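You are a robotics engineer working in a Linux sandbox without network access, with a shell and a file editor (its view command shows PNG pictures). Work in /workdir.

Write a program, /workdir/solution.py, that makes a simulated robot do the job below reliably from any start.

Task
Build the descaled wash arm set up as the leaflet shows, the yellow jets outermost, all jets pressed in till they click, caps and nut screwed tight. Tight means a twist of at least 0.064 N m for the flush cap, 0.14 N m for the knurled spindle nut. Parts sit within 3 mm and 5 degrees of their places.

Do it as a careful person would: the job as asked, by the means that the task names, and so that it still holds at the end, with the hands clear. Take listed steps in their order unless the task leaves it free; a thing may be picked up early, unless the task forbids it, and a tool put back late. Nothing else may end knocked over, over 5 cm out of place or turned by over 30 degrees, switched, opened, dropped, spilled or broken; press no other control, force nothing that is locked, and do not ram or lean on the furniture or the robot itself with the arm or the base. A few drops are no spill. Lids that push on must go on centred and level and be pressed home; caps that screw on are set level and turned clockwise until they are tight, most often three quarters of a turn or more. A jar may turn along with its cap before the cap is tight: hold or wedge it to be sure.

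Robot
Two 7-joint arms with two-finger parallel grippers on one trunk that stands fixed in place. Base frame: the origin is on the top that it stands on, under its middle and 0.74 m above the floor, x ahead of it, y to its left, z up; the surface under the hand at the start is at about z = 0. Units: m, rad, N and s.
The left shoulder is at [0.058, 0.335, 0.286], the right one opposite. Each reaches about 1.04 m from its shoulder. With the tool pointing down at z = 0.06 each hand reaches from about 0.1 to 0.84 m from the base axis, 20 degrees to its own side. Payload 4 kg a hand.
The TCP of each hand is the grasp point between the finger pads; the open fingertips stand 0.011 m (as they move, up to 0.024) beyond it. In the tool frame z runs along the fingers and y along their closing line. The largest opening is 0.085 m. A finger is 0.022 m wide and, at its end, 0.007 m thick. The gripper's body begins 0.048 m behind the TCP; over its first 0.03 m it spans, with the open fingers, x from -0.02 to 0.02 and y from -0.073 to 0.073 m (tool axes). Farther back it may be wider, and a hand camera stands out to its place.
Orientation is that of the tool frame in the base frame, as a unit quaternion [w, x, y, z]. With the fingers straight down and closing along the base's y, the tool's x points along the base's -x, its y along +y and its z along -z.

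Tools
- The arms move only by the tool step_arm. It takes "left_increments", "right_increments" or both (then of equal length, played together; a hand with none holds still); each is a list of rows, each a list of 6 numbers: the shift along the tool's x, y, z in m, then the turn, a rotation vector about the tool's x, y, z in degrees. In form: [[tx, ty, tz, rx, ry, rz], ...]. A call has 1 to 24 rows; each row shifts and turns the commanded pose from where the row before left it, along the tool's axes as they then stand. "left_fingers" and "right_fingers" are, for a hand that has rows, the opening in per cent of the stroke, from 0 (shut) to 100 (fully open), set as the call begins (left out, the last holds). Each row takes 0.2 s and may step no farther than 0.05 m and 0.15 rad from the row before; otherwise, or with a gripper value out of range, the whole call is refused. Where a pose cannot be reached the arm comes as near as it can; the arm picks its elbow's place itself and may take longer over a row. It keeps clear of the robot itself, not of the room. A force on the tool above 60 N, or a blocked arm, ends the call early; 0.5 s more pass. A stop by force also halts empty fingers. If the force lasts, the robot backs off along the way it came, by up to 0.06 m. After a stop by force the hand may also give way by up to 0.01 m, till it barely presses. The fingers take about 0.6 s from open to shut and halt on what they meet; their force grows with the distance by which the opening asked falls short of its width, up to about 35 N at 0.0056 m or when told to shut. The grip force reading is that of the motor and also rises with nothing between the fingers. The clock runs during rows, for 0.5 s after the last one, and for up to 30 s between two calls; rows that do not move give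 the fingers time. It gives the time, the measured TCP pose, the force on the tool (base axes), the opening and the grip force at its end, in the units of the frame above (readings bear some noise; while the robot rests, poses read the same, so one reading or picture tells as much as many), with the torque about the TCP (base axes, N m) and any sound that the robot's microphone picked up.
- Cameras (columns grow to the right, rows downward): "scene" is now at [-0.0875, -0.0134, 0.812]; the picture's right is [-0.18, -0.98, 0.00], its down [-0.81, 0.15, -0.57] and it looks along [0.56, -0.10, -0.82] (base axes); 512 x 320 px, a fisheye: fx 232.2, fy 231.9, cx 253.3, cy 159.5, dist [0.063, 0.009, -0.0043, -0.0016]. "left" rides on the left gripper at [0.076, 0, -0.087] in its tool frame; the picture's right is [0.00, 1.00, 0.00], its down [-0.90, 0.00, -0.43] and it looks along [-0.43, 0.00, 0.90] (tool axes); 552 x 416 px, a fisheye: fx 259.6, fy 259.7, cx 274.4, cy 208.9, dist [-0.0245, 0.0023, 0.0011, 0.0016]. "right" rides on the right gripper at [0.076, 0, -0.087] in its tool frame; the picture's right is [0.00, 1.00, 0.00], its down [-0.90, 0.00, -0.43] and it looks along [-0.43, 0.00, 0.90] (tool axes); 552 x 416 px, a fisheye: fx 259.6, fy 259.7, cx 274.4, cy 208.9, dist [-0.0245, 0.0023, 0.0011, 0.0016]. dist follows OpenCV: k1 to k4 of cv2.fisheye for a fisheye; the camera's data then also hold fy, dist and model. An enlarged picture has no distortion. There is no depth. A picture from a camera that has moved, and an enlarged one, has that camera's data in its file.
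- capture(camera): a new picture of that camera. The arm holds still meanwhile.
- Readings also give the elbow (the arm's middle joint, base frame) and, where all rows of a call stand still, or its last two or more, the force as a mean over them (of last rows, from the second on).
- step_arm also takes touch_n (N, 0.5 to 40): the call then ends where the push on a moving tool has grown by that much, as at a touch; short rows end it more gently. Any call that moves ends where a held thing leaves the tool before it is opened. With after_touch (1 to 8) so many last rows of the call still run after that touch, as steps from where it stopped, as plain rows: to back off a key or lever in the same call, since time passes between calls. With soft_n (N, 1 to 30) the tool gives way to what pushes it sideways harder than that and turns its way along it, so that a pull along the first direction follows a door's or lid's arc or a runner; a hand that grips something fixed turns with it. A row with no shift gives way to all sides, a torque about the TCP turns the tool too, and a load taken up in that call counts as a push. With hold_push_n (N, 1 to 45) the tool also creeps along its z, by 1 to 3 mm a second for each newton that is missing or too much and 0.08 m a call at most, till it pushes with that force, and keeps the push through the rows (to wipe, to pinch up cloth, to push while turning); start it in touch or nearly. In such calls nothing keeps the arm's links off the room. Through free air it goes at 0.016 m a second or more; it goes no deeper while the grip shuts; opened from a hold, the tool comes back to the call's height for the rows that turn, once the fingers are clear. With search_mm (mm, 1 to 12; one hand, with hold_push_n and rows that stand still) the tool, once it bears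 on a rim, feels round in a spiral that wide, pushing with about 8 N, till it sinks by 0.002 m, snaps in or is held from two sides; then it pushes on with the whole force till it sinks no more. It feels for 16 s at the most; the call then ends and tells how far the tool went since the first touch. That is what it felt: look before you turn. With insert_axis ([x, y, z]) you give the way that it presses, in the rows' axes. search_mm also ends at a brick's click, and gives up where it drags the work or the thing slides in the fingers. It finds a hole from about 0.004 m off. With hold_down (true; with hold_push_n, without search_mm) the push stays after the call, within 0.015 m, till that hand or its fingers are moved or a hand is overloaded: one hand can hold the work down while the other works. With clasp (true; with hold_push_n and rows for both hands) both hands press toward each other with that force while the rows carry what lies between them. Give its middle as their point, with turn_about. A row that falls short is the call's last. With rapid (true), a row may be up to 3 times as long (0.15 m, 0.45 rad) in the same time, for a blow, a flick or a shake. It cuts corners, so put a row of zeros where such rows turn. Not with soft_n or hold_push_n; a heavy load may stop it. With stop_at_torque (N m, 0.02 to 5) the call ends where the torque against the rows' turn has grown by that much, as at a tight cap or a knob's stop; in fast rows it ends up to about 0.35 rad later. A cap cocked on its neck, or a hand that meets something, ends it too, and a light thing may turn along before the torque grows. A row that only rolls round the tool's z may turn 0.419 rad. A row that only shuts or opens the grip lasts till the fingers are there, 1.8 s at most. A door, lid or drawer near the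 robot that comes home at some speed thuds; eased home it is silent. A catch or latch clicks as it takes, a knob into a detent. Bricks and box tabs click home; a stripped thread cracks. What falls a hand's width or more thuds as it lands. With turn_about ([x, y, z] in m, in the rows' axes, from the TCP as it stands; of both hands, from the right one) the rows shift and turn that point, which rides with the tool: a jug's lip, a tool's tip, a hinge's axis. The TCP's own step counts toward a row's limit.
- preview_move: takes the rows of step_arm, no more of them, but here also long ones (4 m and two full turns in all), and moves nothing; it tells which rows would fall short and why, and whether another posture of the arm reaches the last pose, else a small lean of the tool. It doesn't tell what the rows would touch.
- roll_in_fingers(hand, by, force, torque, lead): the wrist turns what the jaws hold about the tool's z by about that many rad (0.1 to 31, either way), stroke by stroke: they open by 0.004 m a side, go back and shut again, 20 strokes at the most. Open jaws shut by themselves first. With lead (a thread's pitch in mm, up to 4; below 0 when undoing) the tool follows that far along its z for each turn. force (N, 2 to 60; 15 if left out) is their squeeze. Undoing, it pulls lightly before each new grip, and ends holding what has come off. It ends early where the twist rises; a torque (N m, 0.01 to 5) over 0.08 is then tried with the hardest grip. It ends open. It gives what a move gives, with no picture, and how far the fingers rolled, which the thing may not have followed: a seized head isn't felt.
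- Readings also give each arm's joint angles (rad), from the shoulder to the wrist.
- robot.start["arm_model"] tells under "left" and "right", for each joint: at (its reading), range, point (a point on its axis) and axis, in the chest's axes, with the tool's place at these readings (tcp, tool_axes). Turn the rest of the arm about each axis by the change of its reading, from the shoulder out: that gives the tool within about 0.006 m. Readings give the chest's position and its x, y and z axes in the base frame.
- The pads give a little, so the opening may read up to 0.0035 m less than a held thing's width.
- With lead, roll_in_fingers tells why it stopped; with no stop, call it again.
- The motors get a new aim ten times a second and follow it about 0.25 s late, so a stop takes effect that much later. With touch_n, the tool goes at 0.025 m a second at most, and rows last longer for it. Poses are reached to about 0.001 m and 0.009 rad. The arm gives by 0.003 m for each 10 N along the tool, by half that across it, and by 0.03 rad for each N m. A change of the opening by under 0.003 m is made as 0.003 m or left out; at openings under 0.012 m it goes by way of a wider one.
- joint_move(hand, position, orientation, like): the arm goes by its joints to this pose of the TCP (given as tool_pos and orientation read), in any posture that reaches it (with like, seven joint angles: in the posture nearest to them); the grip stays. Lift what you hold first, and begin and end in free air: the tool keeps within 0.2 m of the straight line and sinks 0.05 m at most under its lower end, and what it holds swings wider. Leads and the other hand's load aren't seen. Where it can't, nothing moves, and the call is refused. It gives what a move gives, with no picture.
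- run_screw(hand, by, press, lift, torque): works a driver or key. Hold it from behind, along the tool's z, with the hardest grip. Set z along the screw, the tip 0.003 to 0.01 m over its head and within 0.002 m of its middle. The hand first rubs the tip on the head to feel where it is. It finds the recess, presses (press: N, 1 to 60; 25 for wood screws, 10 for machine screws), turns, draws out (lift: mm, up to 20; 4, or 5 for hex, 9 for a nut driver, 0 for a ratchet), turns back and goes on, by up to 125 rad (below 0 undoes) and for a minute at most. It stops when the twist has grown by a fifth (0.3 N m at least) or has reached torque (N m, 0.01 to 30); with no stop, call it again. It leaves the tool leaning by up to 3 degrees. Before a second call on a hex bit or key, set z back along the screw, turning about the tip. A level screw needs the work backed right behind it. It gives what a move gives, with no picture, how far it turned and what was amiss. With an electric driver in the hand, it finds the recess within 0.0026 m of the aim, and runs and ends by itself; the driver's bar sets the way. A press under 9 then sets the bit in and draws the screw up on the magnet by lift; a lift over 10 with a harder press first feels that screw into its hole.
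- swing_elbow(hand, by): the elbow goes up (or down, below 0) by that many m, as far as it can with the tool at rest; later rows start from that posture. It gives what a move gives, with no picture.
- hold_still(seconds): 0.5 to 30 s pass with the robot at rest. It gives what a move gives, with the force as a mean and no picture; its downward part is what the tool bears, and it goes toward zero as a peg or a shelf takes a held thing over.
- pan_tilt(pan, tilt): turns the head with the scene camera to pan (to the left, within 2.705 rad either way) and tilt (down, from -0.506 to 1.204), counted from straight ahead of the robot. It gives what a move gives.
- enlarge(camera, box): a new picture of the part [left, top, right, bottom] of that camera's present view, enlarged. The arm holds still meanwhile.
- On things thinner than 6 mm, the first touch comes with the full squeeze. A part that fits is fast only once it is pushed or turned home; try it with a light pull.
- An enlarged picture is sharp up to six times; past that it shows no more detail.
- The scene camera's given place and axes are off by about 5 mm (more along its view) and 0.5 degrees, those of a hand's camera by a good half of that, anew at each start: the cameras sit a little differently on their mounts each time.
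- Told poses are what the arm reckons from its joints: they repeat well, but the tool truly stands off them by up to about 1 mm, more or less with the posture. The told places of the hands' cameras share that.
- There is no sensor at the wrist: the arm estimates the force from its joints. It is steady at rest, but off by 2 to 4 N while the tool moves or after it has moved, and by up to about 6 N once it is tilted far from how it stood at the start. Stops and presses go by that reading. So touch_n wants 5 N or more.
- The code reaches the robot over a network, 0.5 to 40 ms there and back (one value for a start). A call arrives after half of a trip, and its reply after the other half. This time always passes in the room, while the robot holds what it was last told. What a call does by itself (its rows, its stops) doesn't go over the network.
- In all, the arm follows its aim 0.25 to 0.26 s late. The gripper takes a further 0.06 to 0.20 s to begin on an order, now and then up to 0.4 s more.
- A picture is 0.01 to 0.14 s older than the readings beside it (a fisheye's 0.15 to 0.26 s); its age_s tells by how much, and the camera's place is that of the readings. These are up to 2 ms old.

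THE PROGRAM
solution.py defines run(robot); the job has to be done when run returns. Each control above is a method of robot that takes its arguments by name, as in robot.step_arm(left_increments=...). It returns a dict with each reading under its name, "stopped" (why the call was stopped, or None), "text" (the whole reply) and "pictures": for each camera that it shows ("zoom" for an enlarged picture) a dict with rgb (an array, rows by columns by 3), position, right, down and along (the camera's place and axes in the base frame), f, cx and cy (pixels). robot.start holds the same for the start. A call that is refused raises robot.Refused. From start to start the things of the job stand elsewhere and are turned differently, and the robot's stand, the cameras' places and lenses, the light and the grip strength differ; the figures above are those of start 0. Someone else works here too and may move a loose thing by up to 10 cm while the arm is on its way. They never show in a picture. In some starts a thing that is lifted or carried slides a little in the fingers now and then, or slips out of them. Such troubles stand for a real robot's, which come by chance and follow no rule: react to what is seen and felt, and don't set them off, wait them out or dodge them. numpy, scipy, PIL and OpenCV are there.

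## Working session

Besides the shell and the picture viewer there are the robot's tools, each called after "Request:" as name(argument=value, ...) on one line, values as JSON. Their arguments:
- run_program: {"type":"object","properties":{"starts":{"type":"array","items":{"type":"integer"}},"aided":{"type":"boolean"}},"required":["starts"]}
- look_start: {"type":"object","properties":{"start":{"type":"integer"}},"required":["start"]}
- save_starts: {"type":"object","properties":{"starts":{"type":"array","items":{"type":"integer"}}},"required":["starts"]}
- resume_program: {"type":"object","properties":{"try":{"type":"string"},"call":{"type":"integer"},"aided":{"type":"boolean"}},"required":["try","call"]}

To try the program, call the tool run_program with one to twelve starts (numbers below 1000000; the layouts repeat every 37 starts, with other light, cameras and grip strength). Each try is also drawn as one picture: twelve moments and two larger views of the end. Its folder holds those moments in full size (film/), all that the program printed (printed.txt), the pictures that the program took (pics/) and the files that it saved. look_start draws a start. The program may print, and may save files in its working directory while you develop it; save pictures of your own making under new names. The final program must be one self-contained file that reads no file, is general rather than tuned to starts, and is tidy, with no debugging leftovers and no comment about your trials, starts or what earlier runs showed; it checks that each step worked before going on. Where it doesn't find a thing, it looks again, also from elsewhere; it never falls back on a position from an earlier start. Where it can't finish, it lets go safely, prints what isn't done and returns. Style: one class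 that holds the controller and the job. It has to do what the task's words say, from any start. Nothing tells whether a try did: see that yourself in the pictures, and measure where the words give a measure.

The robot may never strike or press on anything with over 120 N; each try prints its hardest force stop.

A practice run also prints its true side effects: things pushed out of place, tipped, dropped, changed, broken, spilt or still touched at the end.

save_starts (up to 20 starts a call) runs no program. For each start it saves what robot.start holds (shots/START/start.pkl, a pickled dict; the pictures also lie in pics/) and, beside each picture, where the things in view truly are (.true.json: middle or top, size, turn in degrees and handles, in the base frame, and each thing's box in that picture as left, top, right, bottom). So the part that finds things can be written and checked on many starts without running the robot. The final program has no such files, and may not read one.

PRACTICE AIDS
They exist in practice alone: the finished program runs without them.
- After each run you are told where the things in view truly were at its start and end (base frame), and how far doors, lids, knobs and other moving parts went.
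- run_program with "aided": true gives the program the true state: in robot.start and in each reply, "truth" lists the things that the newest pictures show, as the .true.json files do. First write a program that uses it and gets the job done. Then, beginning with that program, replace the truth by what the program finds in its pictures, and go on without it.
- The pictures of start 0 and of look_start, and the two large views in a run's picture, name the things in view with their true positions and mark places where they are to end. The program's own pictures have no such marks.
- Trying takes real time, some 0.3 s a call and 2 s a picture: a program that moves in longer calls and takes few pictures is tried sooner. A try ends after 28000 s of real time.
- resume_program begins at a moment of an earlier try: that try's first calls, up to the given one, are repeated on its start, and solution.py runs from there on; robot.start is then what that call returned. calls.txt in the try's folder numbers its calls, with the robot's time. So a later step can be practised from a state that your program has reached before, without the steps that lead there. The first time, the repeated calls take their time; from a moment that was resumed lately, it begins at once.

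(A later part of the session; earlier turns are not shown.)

```bash
cd /workdir; awk '/STEP cap/{c++} c<2' runs/027_start0/printed.txt | grep -v "lower to.*left -\?[01]\.[0-9] .*\] $" | cut -c1-230 | head -110
```

```text
[394 724] === STEP bush (0.0 -0.0 44.0|0.00 0.00 1.00 y0.00) cpu 0
[394 724] take bush left (35, 0) open 45.9 cost 2.0 (-22.0 314.2 7.9|0.00 -0.00 1.00 y-88.84)
[411 754]    hover fit 0.77 [78] [0.26 0.22 0.02] gap 30.0
[417 760]    grip sup 0.72 v[79] 1 moved [0.11 0.77 0.51] [ 0.49 -3.16  0.38] (-21.4 -13.6 175.4|0.06 0.02 1.00 y30.00) TRUE (-20.3 -13.2 176.5|0.02 -0.00 1.00 y-5.05)[0.176, 0.203]
[420 763]    base 0.58 (-1.5 -0.7 -0.1|0.00 0.00 1.00 y-0.01) spin (-1.5 -0.7 43.9|0.00 0.00 1.00 y29.93)
[430 779]    lower to 43.0 left 15.5 (-0.7 0.4 58.5|-0.00 -0.00 1.00 y30.24) F [ 4.  -1.1 -0.2] stop
[464 813] pressed False 96.4:0 96.6:0 94.2:0 93.2:-0 90.6:-0 88.8:0 88.4:2 88.2:7 87.6:9 86.8:11 85.6:14 84.7:15 84.0:18 82.8:20 81.4:20 79.3:19 77.4:20 76.5:20 74.5:20 73.0:21 73.0:24 72.9:29 72.9:34 72.8:38 72.9:43
[471 826] measure bush True sup 0.81 v[80, 81] (-0.8 -0.7 44.1|0.00 0.04 1.00 y-0.00) TRUE (-1.0 0.7 44.5|0.00 0.00 1.00 y-0.05)[0.044, 0.071]
[471 826] === STEP red jet (-0.3 -51.9 59.0|0.00 0.00 1.00 y0.00) cpu 2
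[471 826] take red jet left (64, 0) open 35.0 cost 2.1 (-172.9 -142.7 9.3|0.87 0.49 0.00 y52.15)
[483 845]    hover fit 0.76 [82] [ 0.08 -0.26  0.02] gap 18.8
[490 859]    grip sup 0.76 v[83] 1 moved [-0.12 -0.85 -0.12] [0.11 0.17 0.22] (0.2 -52.3 93.4|0.00 0.00 1.00 y14.88) TRUE (0.7 -52.2 93.0|0.02 -0.00 1.00 y-12.05)[0.093, 0.119]
[493 862]    base 0.71 (-0.9 0.4 37.4|0.02 0.00 1.00 y-0.07) spin (-1.0 -51.6 59.1|-0.00 -0.00 1.00 y14.95)
[497 868]    lower to 58.0 left 2.5 (-1.1 -51.2 60.5|0.00 0.00 1.00 y14.89) F [-0.8  1.4  4.4] 
[517 889] TEXT heard: snap
[520 894] pressed True 94.4:0 93.1:-0 90.7:-0 89.9:-0 87.3:-0 86.3:-0 85.9:4 85.9:6 85.7:10 85.5:14 84.4:16
[527 908] measure red jet True sup 0.81 v[84, 85] (-0.2 -51.9 58.9|-0.00 0.00 1.00 y0.00) TRUE (-0.1 -51.3 59.0|0.00 0.00 1.00 y-0.05)[0.059, 0.085]
[527 908] === STEP red jet (-0.2 52.1 59.0|0.00 0.00 1.00 y0.00) cpu 3
[527 908] take red jet left (55, 0) open 35.0 cost 2.2 (227.5 476.3 8.7|1.00 0.00 0.00 y-0.44)
[540 929]    hover fit 0.77 [86] [-0.36 -0.07  0.1 ] gap 18.8
[547 940]    grip sup 0.76 v[87] 1 moved [-0.55 -0.72 -0.58] [ 0.   -0.32  0.01] (44.6 63.6 93.0|-0.00 0.00 1.00 y14.72) TRUE (45.0 63.7 92.0|0.00 0.00 1.00 y-0.05)[0.092, 0.119]
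[550 942]    base 0.64 (-1.1 0.2 37.4|0.02 0.00 1.00 y-0.06) spin (-1.1 52.2 59.2|0.00 -0.00 1.00 y14.95)
[554 948]    lower to 62.0 left 5.0 (-0.9 51.7 67.0|-0.00 0.00 1.00 y14.88) F [-0.9 -0.7  0.2] stop
[555 956]    step_arm None stopped in row 4 (left hand): it sank and bears again, or is held from (16.6 58.7 87.8|-0.81 -0.19 -0.56 y12.04) F [-0.4 -0.7  0.3] M [0.16, -0.49, -0.13] q [ 0.26  1.01 -0.34  1.57 -0.36  1.35  2.59]
[555 956]    lower to 62.0 left -1.3 (-1.1 53.6 60.7|0.01 0.02 1.00 y12.76) F [-0.4 -0.7  0.3] stop
[556 957]    lower to 58.0 left 2.5 (-1.1 53.6 60.6|0.01 0.02 1.00 y12.81) F [-0.4  0.   6.2] 
[575 977] TEXT heard: snap
[578 982] pressed True 94.9:1 94.6:1 92.6:1 91.3:1 89.2:1 86.9:1 85.8:4 85.8:6 85.6:11 85.6:13 84.6:16
[585 997] measure red jet True sup 0.81 v[88, 89] (-0.1 52.8 59.1|-0.00 0.00 1.00 y0.00) TRUE (0.0 53.7 59.0|0.00 0.00 1.00 y-0.05)[0.059, 0.085]
[585 997] === STEP red jet (-0.4 -91.9 59.0|0.00 0.00 1.00 y0.00) cpu 4
[585 997] take red jet right (64, 0) open 35.0 cost 2.5 (181.2 -419.5 9.2|0.90 0.43 -0.01 y29.52)
[598 1017]    hover fit 0.79 [90] [-0.2   0.08  0.04] gap 18.8
[609 1037]    grip sup 0.80 v[91] 1 moved [ 0.24  0.06 -0.  ] [0.04 0.01 0.08] (-0.1 -91.5 92.8|-0.00 0.01 1.00 y14.95) TRUE (0.0 -91.1 93.0|-0.01 -0.01 1.00 y50.95)[0.093, 0.119]
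[612 1040]    base 0.75 (-0.2 0.4 37.3|0.02 0.00 1.00 y-0.05) spin (-0.3 -91.6 59.0|-0.00 -0.00 1.00 y14.96)
[618 1047]    lower to 58.0 left 2.0 (-0.4 -91.2 59.9|0.00 -0.00 1.00 y15.05) F [-2.4  0.6  9.8] 
[636 1066] TEXT heard: snap
[639 1070] pressed True 93.5:2 94.3:1 92.4:2 90.4:2 89.0:3 87.0:3 85.5:4 85.2:9 85.1:13 84.8:18 84.0:20
[645 1084] measure red jet True sup 0.83 v[92, 93] (-0.2 -91.3 59.1|-0.00 0.00 1.00 y0.00) TRUE (-0.1 -90.3 59.0|0.00 0.00 1.00 y-0.05)[0.059, 0.085]
[645 1084] === STEP red jet (-0.1 92.1 59.0|0.00 0.00 1.00 y0.00) cpu 6
[645 1084] take red jet left (64, 0) open 35.0 cost 3.8 (-169.1 -51.4 8.6|-0.50 -0.87 -0.00 y-41.64)
[660 1114]    hover fit 0.74 [94] [-0.11  0.4   0.06] gap 18.8
[667 1126]    grip sup 0.79 v[95] 1 moved [-0.8  -0.93 -0.37] [ 0.06 -0.08  0.13] (1.4 91.0 93.2|-0.00 -0.00 1.00 y14.99) TRUE (2.0 90.7 93.0|0.00 0.00 1.00 y-0.05)[0.093, 0.119]
[670 1129]    base 0.62 (-0.8 0.5 37.4|0.02 0.00 1.00 y-0.06) spin (-0.7 92.5 59.2|0.00 -0.00 1.00 y14.96)
[676 1136]    lower to 58.0 left 2.1 (-1.4 92.0 60.2|0.01 0.00 1.00 y14.78) F [0.5 0.2 7.5] 
[693 1154] TEXT heard: snap
[696 1159] pressed True 94.1:1 93.1:2 90.8:2 88.7:1 87.6:1 85.9:2 85.8:7 85.7:12 85.6:15 84.6:19
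[702 1171] measure red jet True sup 0.77 v[96, 97] (-0.5 92.0 58.9|0.00 0.00 1.00 y-0.00) TRUE (-1.0 92.7 59.0|0.00 0.00 1.00 y-0.05)[0.059, 0.085]
[702 1171] === STEP yellow jet (-0.4 -131.9 59.0|0.00 0.00 1.00 y0.00) cpu 8
[702 1171] take yellow jet left (45, 1) open 35.0 cost 1.8 (141.1 -300.9 17.7|-0.86 0.51 0.00 y-30.07)
[714 1190]    hover fit 0.76 [98] [-0.68 -0.08  0.09] gap 18.8
[720 1202]    grip sup 0.67 v[99] 1 moved [-1.23 -0.5   0.6 ] [-0.01  3.65  0.02] (-0.1 -132.6 93.9|0.07 0.00 1.00 y-0.41) TRUE (0.8 -132.3 95.0|0.00 0.00 1.00 y-0.05)[0.095, 0.121]
[723 1204]    base 0.70 (0.2 0.6 37.6|0.02 0.00 1.00 y-0.04) spin (0.1 -131.4 59.3|-0.00 -0.00 1.00 y-0.03)
[751 1233] TEXT heard: snap
[754 1238] pressed True 92.9:-1 93.9:-1 92.6:-1 90.2:-0 89.7:0 87.1:0 85.7:2 85.7:4 85.6:8 85.5:10 85.5:13 85.4:16 85.3:20 85.2:21 84.3:24
[760 1250] measure yellow jet True sup 0.78 v[100, 101] (-0.9 -132.2 58.6|0.00 0.00 1.00 y-0.00) TRUE (-0.2 -131.3 59.0|0.00 0.00 1.00 y-0.05)[0.059, 0.085]
[760 1250] === STEP yellow jet (-0.1 132.1 59.0|0.00 0.00 1.00 y0.00) cpu 9
[760 1250] ASIDE yellow jet (-109.2 -64.5 10.2|0.91 -0.41 0.01 y-23.47)
[760 1250] take yellow jet left (90, 0) open 35.0 cost 0.2 (-109.2 -64.5 10.2|0.91 -0.41 0.01 y-23.47)
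[771 1270]    hover fit 0.76 [102] [-0.   -0.3  -0.07] gap 18.8
[776 1273]    grip sup 0.77 v[103] 1 moved [-0.24  0.62  0.64] [-0.    0.07  0.09] (-152.5 -73.7 33.0|0.87 -0.50 0.00 y-4.03) TRUE (-147.2 -68.7 32.5|0.47 -0.88 0.00 y-62.05)[0.023, 0.043]
[790 1296] measure yellow jet True sup 0.72 v[104, 105] (-153.4 -77.8 9.3|0.87 -0.50 0.01 y-30.00) TRUE (-135.6 -71.9 9.5|-0.50 -0.87 0.00 y59.95)[-0.003, 0.022]
[790 1296] aside done True
[790 1296] take yellow jet left (55, 1) open 35.0 cost 1.8 (-153.4 -77.8 9.3|0.87 -0.50 0.01 y-30.00)
[803 1322]    hover fit 0.70 [106] [-0.02  0.41 -0.05] gap 18.8
[811 1336]    grip sup 0.58 v[107] 19 moved [0.84 1.   0.8 ] [ 0.03  0.56 -0.05] (-0.1 131.4 91.4|-0.01 -0.01 1.00 y15.22) TRUE (0.1 131.7 92.0|0.00 0.00 1.00 y-0.05)[0.091, 0.118]
[814 1338]    base 0.62 (-0.5 0.1 37.5|0.02 0.00 1.00 y-0.06) spin (-0.4 132.1 59.2|-0.00 0.00 1.00 y14.96)
[820 1346]    lower to 58.0 left 2.3 (-0.1 132.2 60.3|0.00 0.00 1.00 y14.97) F [-0.6 -0.6  1.7] stop
[836 1364] TEXT heard: snap
[839 1368] pressed True 94.4:-0 94.4:0 92.4:0 90.6:0 89.0:-0 87.2:-0 85.9:3 85.8:6 85.7:11 84.6:15
[845 1376] measure yellow jet True sup 0.78 v[108, 109] (0.4 131.8 58.5|-0.00 0.01 1.00 y0.00) TRUE (1.1 132.7 59.0|0.00 0.00 1.00 y-0.05)[0.059, 0.085]
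[845 1376] === STEP cap (-0.5 -177.9 58.0|0.00 0.00 1.00 y0.00) cpu 13
[845 1376] ASIDE cap (55.4 -423.7 -0.1|-0.00 -0.00 1.00 y-30.07)
[845 1376] take cap right (0, 0) open 44.2 cost 0.5 (55.4 -423.7 -0.1|-0.00 -0.00 1.00 y-30.07)
[857 1395]    hover fit 0.75 [110] [ 0.12  0.13 -0.05] gap 27.7
[862 1398]    grip sup 0.83 v[111] 1 moved [-0.3  -0.14  0.7 ] [-0.04 -0.03  0.  ] (60.4 -479.5 25.0|0.00 -0.00 1.00 y75.08) TRUE (59.5 -479.3 26.0|0.00 0.00 1.00 y-0.05)[0.026, 0.044]
[876 1418] measure cap True sup 0.79 v[112, 113] (60.3 -479.5 -0.7|0.00 -0.00 1.00 y-47.21) TRUE (60.5 -478.3 0.0|0.00 0.00 1.00 y-0.05)[0.0, 0.018]
[876 1418] aside done True
[876 1418] ASIDE cap (143.2 -409.1 -0.5|-0.01 0.00 1.00 y-41.65)
[876 1418] take cap right (0, 1) open 44.2 cost 0.4 (143.2 -409.1 -0.5|-0.01 0.00 1.00 y-41.65)
[887 1441]    hover fit 0.79 [114] [-0.13  0.3  -0.01] gap 28.1
[892 1444]    grip sup 0.78 v[115] 1 moved [0.13 0.31 0.28] [ 0.06 -0.02  0.  ] (180.8 -439.7 24.3|0.00 -0.01 1.00 y-15.05) TRUE (179.6 -439.4 25.0|0.00 0.00 1.00 y-0.05)[0.025, 0.043]
[906 1465] measure cap True sup 0.82 v[116, 117] (180.5 -440.7 -0.2|-0.00 0.00 1.00 y-15.07) TRUE (179.6 -440.4 0.0|0.00 0.00 1.00 y-0.05)[0.0, 0.018]
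[906 1465] aside done True
[906 1465] ASIDE cap (60.3 -479.5 -0.7|0.00 -0.00 1.00 y-47.21)
[906 1465] take cap right (0, 1) open 44.2 cost 0.4 (60.3 -479.5 -0.7|0.00 -0.00 1.00 y-47.21)
[918 1486]    hover fit 0.75 [118] [-0.2   0.16  0.01] gap 28.1
[923 1489]    grip sup 0.80 v[119] 1 moved [-0.44 -0.11  0.19] [ 0.06 -0.07 -0.  ] (99.1 -479.8 25.0|0.00 -0.00 1.00 y-59.64) TRUE (98.5 -479.4 26.0|0.00 0.00 1.00 y-0.05)[0.026, 0.044]
[938 1510] measure cap True sup 0.79 v[120, 121] (99.8 -479.8 0.0|-0.00 0.00 1.00 y58.25) TRUE (99.5 -479.4 0.0|0.00 0.00 1.00 y-0.05)[0.0, 0.018]
[938 1510] aside done True
[938 1510] ASIDE cap (99.8 -479.8 0.0|-0.00 0.00 1.00 y58.25)
[938 1510] take cap right (0, 1) open 44.2 cost 0.4 (99.8 -479.8 0.0|-0.00 0.00 1.00 y58.25)
[947 1526]    hover fit 0.89 [122] [-0.01  0.1  -0.05] gap 27.7
[952 1529]    grip sup 0.82 v[123] 1 moved [ 0.45 -0.01  0.48] [ 0.01 -0.54 -0.  ] (101.1 -479.3 24.7|0.01 0.01 1.00 y44.84) TRUE (101.5 -478.4 25.0|0.00 0.00 1.00 y-0.05)[0.025, 0.043]
[966 1549] measure cap True sup 0.79 v[124, 125] (100.8 -479.4 -0.3|0.00 -0.00 1.00 y-0.05) TRUE (100.5 -478.4 0.0|0.00 0.00 1.00 y-0.05)[0.0, 0.018]
[966 1549] aside done True
cap: no cap is found that a hand can take
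```

```bash
cd /workdir; ls; wc -l src/*; cat mk pp; cat src/00_head*
```

```text
__pycache__
dev
mk
pics
pp
runs
shots
solution.py
src
start0
   281 src/00_head.py
   110 src/10_kin.py
   118 src/20_world.py
   145 src/30_move.py
    94 src/40_pic.py
    62 src/41_look.py
   142 src/42_fit.py
   149 src/43_find.py
   107 src/44_track.py
   152 src/50_plan.py
   219 src/60_hand.py
   171 src/70_job.py
  1750 total
#!/bin/bash
# ./mk [run call]  builds the dev program, optionally for a resume
cd /workdir; python3 dev/build.py mech.py run.py
if [ -n "$1" ]; then echo "RESUME=('$1',$2)" >> solution.py; fi
python3 -m py_compile solution.py
#!/bin/bash
OMP_NUM_THREADS=1 OPENBLAS_NUM_THREADS=1 PYTHONPATH=$PYTHONPATH:/workdir/dev exec python3 "$@"
"""Builds the wash arm set on its spindle, in the order of the leaflet.

Lengths are in mm and poses are 4 x 4 matrices in the base frame. A part's frame has its origin in
the middle of its foot and z along its axis; a wash arm's y runs along its bar. The plate's frame
stands on the table under the spindle, with y along the plate and x toward the leaflet.
"""
import itertools
import math
from types import SimpleNamespace as Record

import cv2
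import numpy as np
from scipy.optimize import least_squares
from scipy.sparse.csgraph import dijkstra
from scipy.spatial.transform import Rotation

HANDS = ('left', 'right')
EX, EY, UP = np.eye(3)
FULL_OPENING = 85.0
FAR = 60.0  # gaps are not told apart beyond this

# Round parts. profile: (radius, height) from the foot to the top; circles: those that show as edges; band: the
# heights that the pads may hold; lowest: how far down the pads may reach when the part is set on its place.
JET = dict(profile=[(4, 0), (5, 1.3), (5, 9), (9.5, 9), (9.5, 21), (6, 26)], band=(10, 21), lowest=2.0,
           circles=[(4, 0), (9.5, 9), (9.5, 21), (6, 26), (2.75, 26)], bore=0, symmetric=False)
SHAPES = {
    'washer': Record(profile=[(15.9, 0), (15.9, 8)], circles=[(15.9, 0.2), (15.9, 7.9), (6.45, 0.5), (6.45, 7.5)],
                     band=(0.5, 7.5), lowest=1.3, bore=6.7, symmetric=True),
    'spacer': Record(profile=[(15.9, 0), (15.9, 24)], circles=[(15.9, 0.2), (15.9, 23.9), (6.5, 0.7), (6.5, 23.3)],
                     band=(6, 23.5), lowest=4.0, bore=6.8, symmetric=True),
    'bush': Record(profile=[(9.55, 0), (9.7, 18), (14.95, 18), (14.95, 27)], band=(18, 26.5), lowest=19.0, bore=7.1,
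                   circles=[(9.55, 0.2), (14.95, 18.1), (14.95, 26.9), (6.7, 1.2), (6.7, 25.8)], symmetric=False),
    'cap': Record(profile=[(14.1, 0), (14.1, 16), (12, 18)], circles=[(14.1, 0.3), (14.1, 16), (12, 18), (8.5, 0)],
                  band=(3, 16), lowest=3.0, bore=0, symmetric=False),
    'nut': Record(profile=[(16, 0), (16, 18.5), (5, 22)], circles=[(16, 0), (16, 18.5), (5.5, 0)], band=(3, 18.5),
                  lowest=3.0, bore=0, symmetric=False),
    'red jet': Record(**JET),
    'yellow jet': Record(**JET),
}
for _shape in SHAPES.values():
    _shape.radius, _shape.height = np.max(_shape.profile, axis=0)
    _around = np.array([(math.cos(turn), math.sin(turn), 0) for turn in np.arange(16) * math.pi / 8])
    _shape.rings = np.array([radius * _around + z * UP for radius, z in _shape.profile])
    _shape.core = np.vstack([0.75 * np.interp(z, *np.transpose(_shape.profile)[::-1]) * _around[::2] + z * UP
                             for z in np.linspace(2, _shape.height - 2, 4)])
HUES = {'red jet': 'red', 'yellow jet': 'yellow', 'bush': 'yellow', 'spacer': 'green', 'board': 'blue'}

# Wash arms: half length, half width and height of the bar, radius and height of the hub, and the
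# studs (ports or nozzles) with their places along the bar, radius and top.
BARS = {
    'wide arm': Record(reach=200, side=18, deck=20, radius=23, height=23, studs=(52, 92, 132, 178), stud=9.5,
                       stud_top=30),
    'thin arm': Record(reach=188, side=8, deck=15, radius=17, height=24, studs=(70, 115, 160), stud=5,
                       stud_top=21),
}
# The blue boards: the stretch of the plate's y in which each is sought, its half length and width, its blocks as
# x and y ranges and top, and its posts as x, y, radius and top.
BOARDS = [
    Record(zone=(-470, -140), size=(125, 62.5), blocks=[((-125, 125), (-62.5, 62.5), 8.5)],
           posts=[(x, y, 9, 19) for x in (-93, -31, 31) for y in (-30, 30)]),
    Record(zone=(140, 470), size=(125, 62.5), blocks=[((-125, 125), (-62.5, 62.5), 8.5)],
           posts=[(80, 32, 5.5, 24), (-80, -32, 5.5, 24)]),
    Record(zone=(-210, 210), size=(62, 110), posts=[],
           blocks=[((-60, 60), (-100, 100), 5), ((-65, 65), (90, 110), 14), ((-65, 65), (-110, -90), 14)]),
]
# The leaflet leans back from its lower edge. Its boldest print, as strokes from and to (up the sheet, along it).
LEAFLET_LEAN, LEAFLET_HEIGHT, LEAFLET_REACH = 29.0, 302.0, 211.0
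LEAFLET_PRINT = [((40, -50), (40, -192)), ((60, -50), (60, -192)), ((58, 100), (23, -16)), ((288, 200), (288, 20)),
                 ((236, 197), (218, 134))]
# The leaflet's steps: the part, its place along the plate and the height of its foot.
STEPS = [('washer', 0, 30), ('wide arm', 0, 38), ('bush', 0, 44), ('red jet', -52, 59), ('red jet', 52, 59),
         ('red jet', -92, 59), ('red jet', 92, 59), ('yellow jet', -132, 59), ('yellow jet', 132, 59),
         ('cap', -178, 58), ('cap', 178, 58), ('spacer', 0, 71), ('thin arm', 0, 95), ('bush', 0, 101),
         ('washer', 0, 128), ('nut', 0, 136)]
PRESSED = ('bush', 'red jet', 'yellow jet')
TWISTS = {'cap': 0.15, 'nut': 0.25}  # N m, well over what counts as tight
SWEEP = [(-70, -360), (210, -360), (210, -120), (-90, -120), (-90, 120), (210, 120), (210, 360), (-70, 360)]
LOOKALIKES = (('red jet',), ('yellow jet', 'bush'), ('spacer',), ('cap', 'washer', 'nut'))
HAND_OUTLINE = np.array([(0, 0, 0, 40), (0, 40, -55, 42), (0, -40, -55, 42), (0, 0, -110, 60), (75, 0, -105, 35),
                         (50, 0, -152, 52), (0, 0, -200, 52), (0, 0, -260, 52)])  # spheres in the tool frame
MAST = np.array([(0, 0, 90), (-160, 0, 735)])  # the pole that bears the scene camera
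SPINDLE_TOP, THREAD_FOOT, CRADLE_TOP, SHOULDER_TOP = 151.0, 136.0, 57.0, 30.0
LEFT_WALL, BACK_WALL, TABLE_EDGE = 595.0, 520.0, -300.0  # in the plate's frame


def unit(vector):
    vector = np.asarray(vector, float)
    return vector / np.maximum(np.linalg.norm(vector, axis=-1, keepdims=True), 1e-12)


def frame(origin=(0, 0, 0), axes=np.eye(3)):
    """Pose(s) from origin(s) and rotation(s)."""
    origin, axes = np.asarray(origin, float), np.asarray(axes, float)
    pose = np.zeros(np.broadcast_shapes(origin.shape[:-1], axes.shape[:-2]) + (4, 4))
    pose[..., :3, :3], pose[..., :3, 3], pose[..., 3, 3] = axes, origin, 1
    return pose


def turned(axis, degrees):
    """Pose(s) turned about an axis through the origin."""
    return frame(axes=Rotation.from_rotvec(np.multiply.outer(degrees, axis), degrees=True).as_matrix())


def raised(pose, height):
    return frame(np.multiply.outer(height, UP)) @ pose


def carry(pose, points):
    """Points given in a frame, in that frame's parent."""
    return np.asarray(points, float) @ np.swapaxes(pose[..., :3, :3], -1, -2) + (
        pose[:3, 3] if pose.ndim == 2 else pose[..., None, :3, 3])


def along(origin, axis):
    """Frame with z on the axis and x as far up as it can be."""
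    axis = unit(axis)
    side = unit(np.cross(axis, UP if abs(axis[2]) < 0.9999 else EX))
    return frame(origin, np.column_stack([np.cross(side, axis), side, axis]))


def table_grid(pose, x, y, pitch, height):
    """Level grid of points in a frame; rows run along its x, columns along its y."""
    return carry(pose, np.stack(np.meshgrid(np.arange(*x, pitch), np.arange(*y, pitch), [height], indexing='ij'),
                                axis=-1)[:, :, 0])


def angle_between(first, second):
    return np.degrees(np.arccos(np.clip(np.sum(unit(first) * unit(second), axis=-1), -1, 1)))


def block(pose, x, y, z, rounding=0.0):
    """Solid that spans the given (from, to) ranges in a frame, with rounded upright edges."""
    spans = np.sort([x, y, z]).astype(float)
    centre, half = carry(pose, spans.mean(axis=1)), np.ptp(spans, axis=1) / 2
    extent = np.abs(pose[:3, :3]) @ half
    return Record(centre=centre, axes=pose[:3, :3], half=half - (rounding, rounding, 0), rounding=rounding,
                  low=centre - extent, high=centre + extent)


def post(pose, x, y, radius, z):
    return block(pose, (x - radius, x + radius), (y - radius, y + radius), z, radius)


def solid_distance(solid, points):
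    x, y, z = (np.abs((points - solid.centre) @ solid.axes) - solid.half).T
    flat = np.hypot(np.maximum(x, 0), np.maximum(y, 0)) + np.minimum(np.maximum(x, y), 0) - solid.rounding
    return np.hypot(np.maximum(flat, 0), np.maximum(z, 0)) + np.minimum(np.maximum(flat, z), 0)


def sphere_gaps(centres, radii, solids, far=FAR):
    """Gap from each sphere to the nearest solid."""
    points, radii = centres.reshape(-1, 3), np.broadcast_to(radii, centres.shape[:-1]).ravel()
    gaps = np.full(len(points), far)
    if len(points):
        low, high = points.T - (radii + far), points.T + (radii + far)
        least, most = low.min(axis=1), high.max(axis=1)
        for solid in solids:
            if (least < solid.high).all() and (most > solid.low).all():
                near = np.flatnonzero(low[2] < solid.high[2])
                for k in (1, 0):
                    near = near[(low[k, near] < solid.high[k]) & (high[k, near] > solid.low[k])]
                gaps[near] = np.minimum(gaps[near], solid_distance(solid, points[near]) - radii[near])
    return gaps.reshape(centres.shape[:-1])


def segment_distance(points, start, end):
    run, offset = end - start, points - start
    share = np.clip(np.sum(offset * run, axis=-1) / np.maximum(np.sum(run * run, axis=-1), 1e-9), 0, 1)
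    return np.linalg.norm(offset - share[..., None] * run, axis=-1)


def fingertip(opening):
    """How far the fingertips stand beyond the TCP."""
    return math.sqrt(57.05 ** 2 - (opening / 2 - 5) ** 2) - 32.3


def hand_spheres(opening):
    """The fingers and the rest of the hand as spheres (x, y, z, radius) in the tool frame."""
    tip, face = fingertip(opening), opening / 2
    finger = [(x, face + 3.5, tip - z, 3.5) for x in (-7.5, -2.5, 2.5, 7.5) for z in (3.5, 9, 15, 22, 30)]
    finger += [(x, face + y, tip - 0.5, 0.5) for x in (-10.5, 0, 10.5) for y in (0.5, 6.5)]
    finger += [(0, face + 6.5, tip - z, 7) for z in (13, 21, 29)]
    finger += [(x, face + 12, tip - 7, 1) for x in (-6, 6)]
    side = [(x, y, z, 9) for x in (-12.5, 0, 12.5) for y, z in np.linspace((14, -75), (face + 8, tip - 44), 5)]
    side += [(0, y, z, 15) for y, z in np.linspace((face + 18, tip - 50), (51, -80), 3)]
    side += [(0, 34, -84, 17), (0, 14, -62, 16), (0, 26, -68, 16), (0, 14, -85, 22)]
    side += [(-47, 8, -91, 13), (-47, 8, -110, 13), (-30, 8, -91, 13), (62, 30, -152, 22), (24, 14, -112, 14),
             (-24, 14, -112, 14), (0, 27, -112, 14)]
    middle = [(0, 0, -62, 16), (28, 0, -112, 14), (80, 0, -98, 26), (55, 0, -118, 20), (62, 0, -152, 22),
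              (0, 0, -140, 44), (0, 0, -175, 50), (0, 0, -215, 52), (0, 0, -260, 54), (0, 0, -309, 62)]
    mirror = (1, -1, 1, 1)
    return np.vstack([finger, np.multiply(finger, mirror)]), np.vstack([side, np.multiply(side, mirror), middle])


def lathe(profile, circles, x=0, y=0, bore=0):
    """Round piece of a figure, with the circles that show on it; both as (radius, height)."""
    return Record(profile=np.array(profile, float), circles=circles, spot=np.array([x, y, 0.0]), bore=bore)


def figure(pitch, lathes, box=None, rounding=0.0):
    """What a thing looks like: round pieces and perhaps a box with rounded edges. Its circles are kept as points,
    pitch apart, each with the circle's direction there."""
    circles = []
    for piece in lathes:
        for radius, height in piece.circles:
            out = turned(UP, np.linspace(0, 360, 8 + round(6 * radius / pitch), endpoint=False))[:, :3, 0]
            circles.append(np.hstack([piece.spot + radius * out + height * UP, np.cross(UP, out)]))
    height = max(piece.profile[-1, 1] for piece in lathes)
    return Record(pitch=pitch, lathes=lathes, circles=np.vstack(circles), height=height, rounding=rounding,
                  box=box and np.array(box, float) + (rounding, -rounding))


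def strokes(start, end, pitch):
    """Points along a line, each with the line's direction."""
    count = max(1, round(np.linalg.norm(end - start) / pitch))
    return np.hstack([start + np.outer(np.arange(0.5, count) / count, end - start),
                      np.tile(unit(end - start), (count, 1))])


def outlines(thing, eye):
    """Yields the straight outlines of a figure, as seen from a place in its frame."""
    for piece in thing.lathes:
        x, y, z = eye - piece.spot
        for (lower, low), (upper, high) in zip(piece.profile, piece.profile[1:]):
            cos = (lower + (upper - lower) * (z - low) / (high - low)) / (math.hypot(x, y) + 1e-9) if high > low else 1
            for turn in math.atan2(y, x) + math.acos(cos) * np.array([-1, 1]) if abs(cos) < 1 else ():
                out = np.array([math.cos(turn), math.sin(turn), 0])
                yield strokes(piece.spot + lower * out + low * UP, piece.spot + upper * out + high * UP, thing.pitch)
    if thing.box is not None:
        middle = thing.box.mean(axis=1)
        for start, end in itertools.combinations(np.array(list(itertools.product(*thing.box))), 2):
            faces = np.sign((start + end) / 2 - middle)
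            if np.count_nonzero(faces) == 2 and np.sum((eye - start) * faces > 0) == 1:
                out = unit(np.cross(end - start, eye - start))
                out *= thing.rounding * np.sign(out @ faces)
                yield strokes(start + out, end + out, 2 * thing.pitch)


def visible(thing, points, eye):
    """Which points of a figure it does not itself hide from a place in its frame."""
    rays = points[:, None] + unit(eye - points)[:, None] * (1.8 * thing.height * np.linspace(0.09, 1, 16)[:, None] ** 2)
    inside = np.zeros(rays.shape[:2], bool)
    if thing.box is not None:
        inside |= ((rays > thing.box[:, 0]) & (rays < thing.box[:, 1])).all(axis=2)
    for piece in thing.lathes:
        radii, heights = piece.profile.T
        out = np.hypot(*(rays - piece.spot).T[:2]).T
        inside |= (out >= piece.bore) & (out < np.interp(rays[..., 2], heights, radii, 0, 0) - 0.03)
    return ~inside.any(axis=1)


def visible_edges(thing, eye):
    edges = np.vstack([thing.circles, *outlines(thing, eye)])
    edges = edges[visible(thing, edges[:, :3], eye)]
    return edges[:, :3], edges[:, 3:]


SIDES = list(itertools.product((-1, 1), repeat=2))
FIGURES = {kind: figure(1.5, [lathe(shape.profile, shape.circles, bore=shape.bore)]) for kind, shape in SHAPES.items()}
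FIGURES['plate'] = figure(
    2, [lathe([(22, 18), (14, 19), (14, 30), (6, 30), (6, 136), (5, 136), (5, 151)], [(22, 18), (14, 30.1), (3.9, 151.3)])]
    + [lathe([(0, 10)], [(4.9, 11.7)], 24 * x, 185 * y) for x, y in SIDES], ((-35, 35), (-200, 200), (0, 10)), 2)
FIGURES['wide arm'] = figure(
    2.5, [lathe([(22.8, 0), (22.8, 23)], [(22.8, 23), (10.5, 23)])]
    + [lathe([(9.3, 20), (9.3, 29.4)], [(9.3, 29.4), (5.3, 28.8)], y=side * y, bore=7)
       for side in (-1, 1) for y in (52, 92, 132)]
    + [lathe([(8.5, 20), (8.5, 29)], [(5.5, 29)], y=side * 178) for side in (-1, 1)],
    ((-18, 18), (-199.5, 199.5), (1, 19.5)), 3)
FIGURES['thin arm'] = figure(
    2.5, [lathe([(16.8, 0), (16.8, 23.6)], [(16.8, 23.6), (10.8, 23.6)])]
    + [lathe([(4.6, 17.8), (2, 23.8)], [(4.6, 18.8)], y=side * y) for side in (-1, 1) for y in (70, 115, 160)],
    ((-8, 8), (-187.5, 187.5), (2, 14)), 2)
TILTS = np.array([turned(UP, yaw) @ turned(EY, tilt) for tilt in range(0, 181, 15) for yaw in np.linspace(
    0, 360, max(1, round(24 * math.sin(math.radians(tilt)))), endpoint=False)])
CAMERA = frame((76, 0, -87)) @ turned(EY, -25.5) @ turned(UP, 90)  # a hand camera in the tool frame


class Trouble(Exception):
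    """A step did not work."""
```

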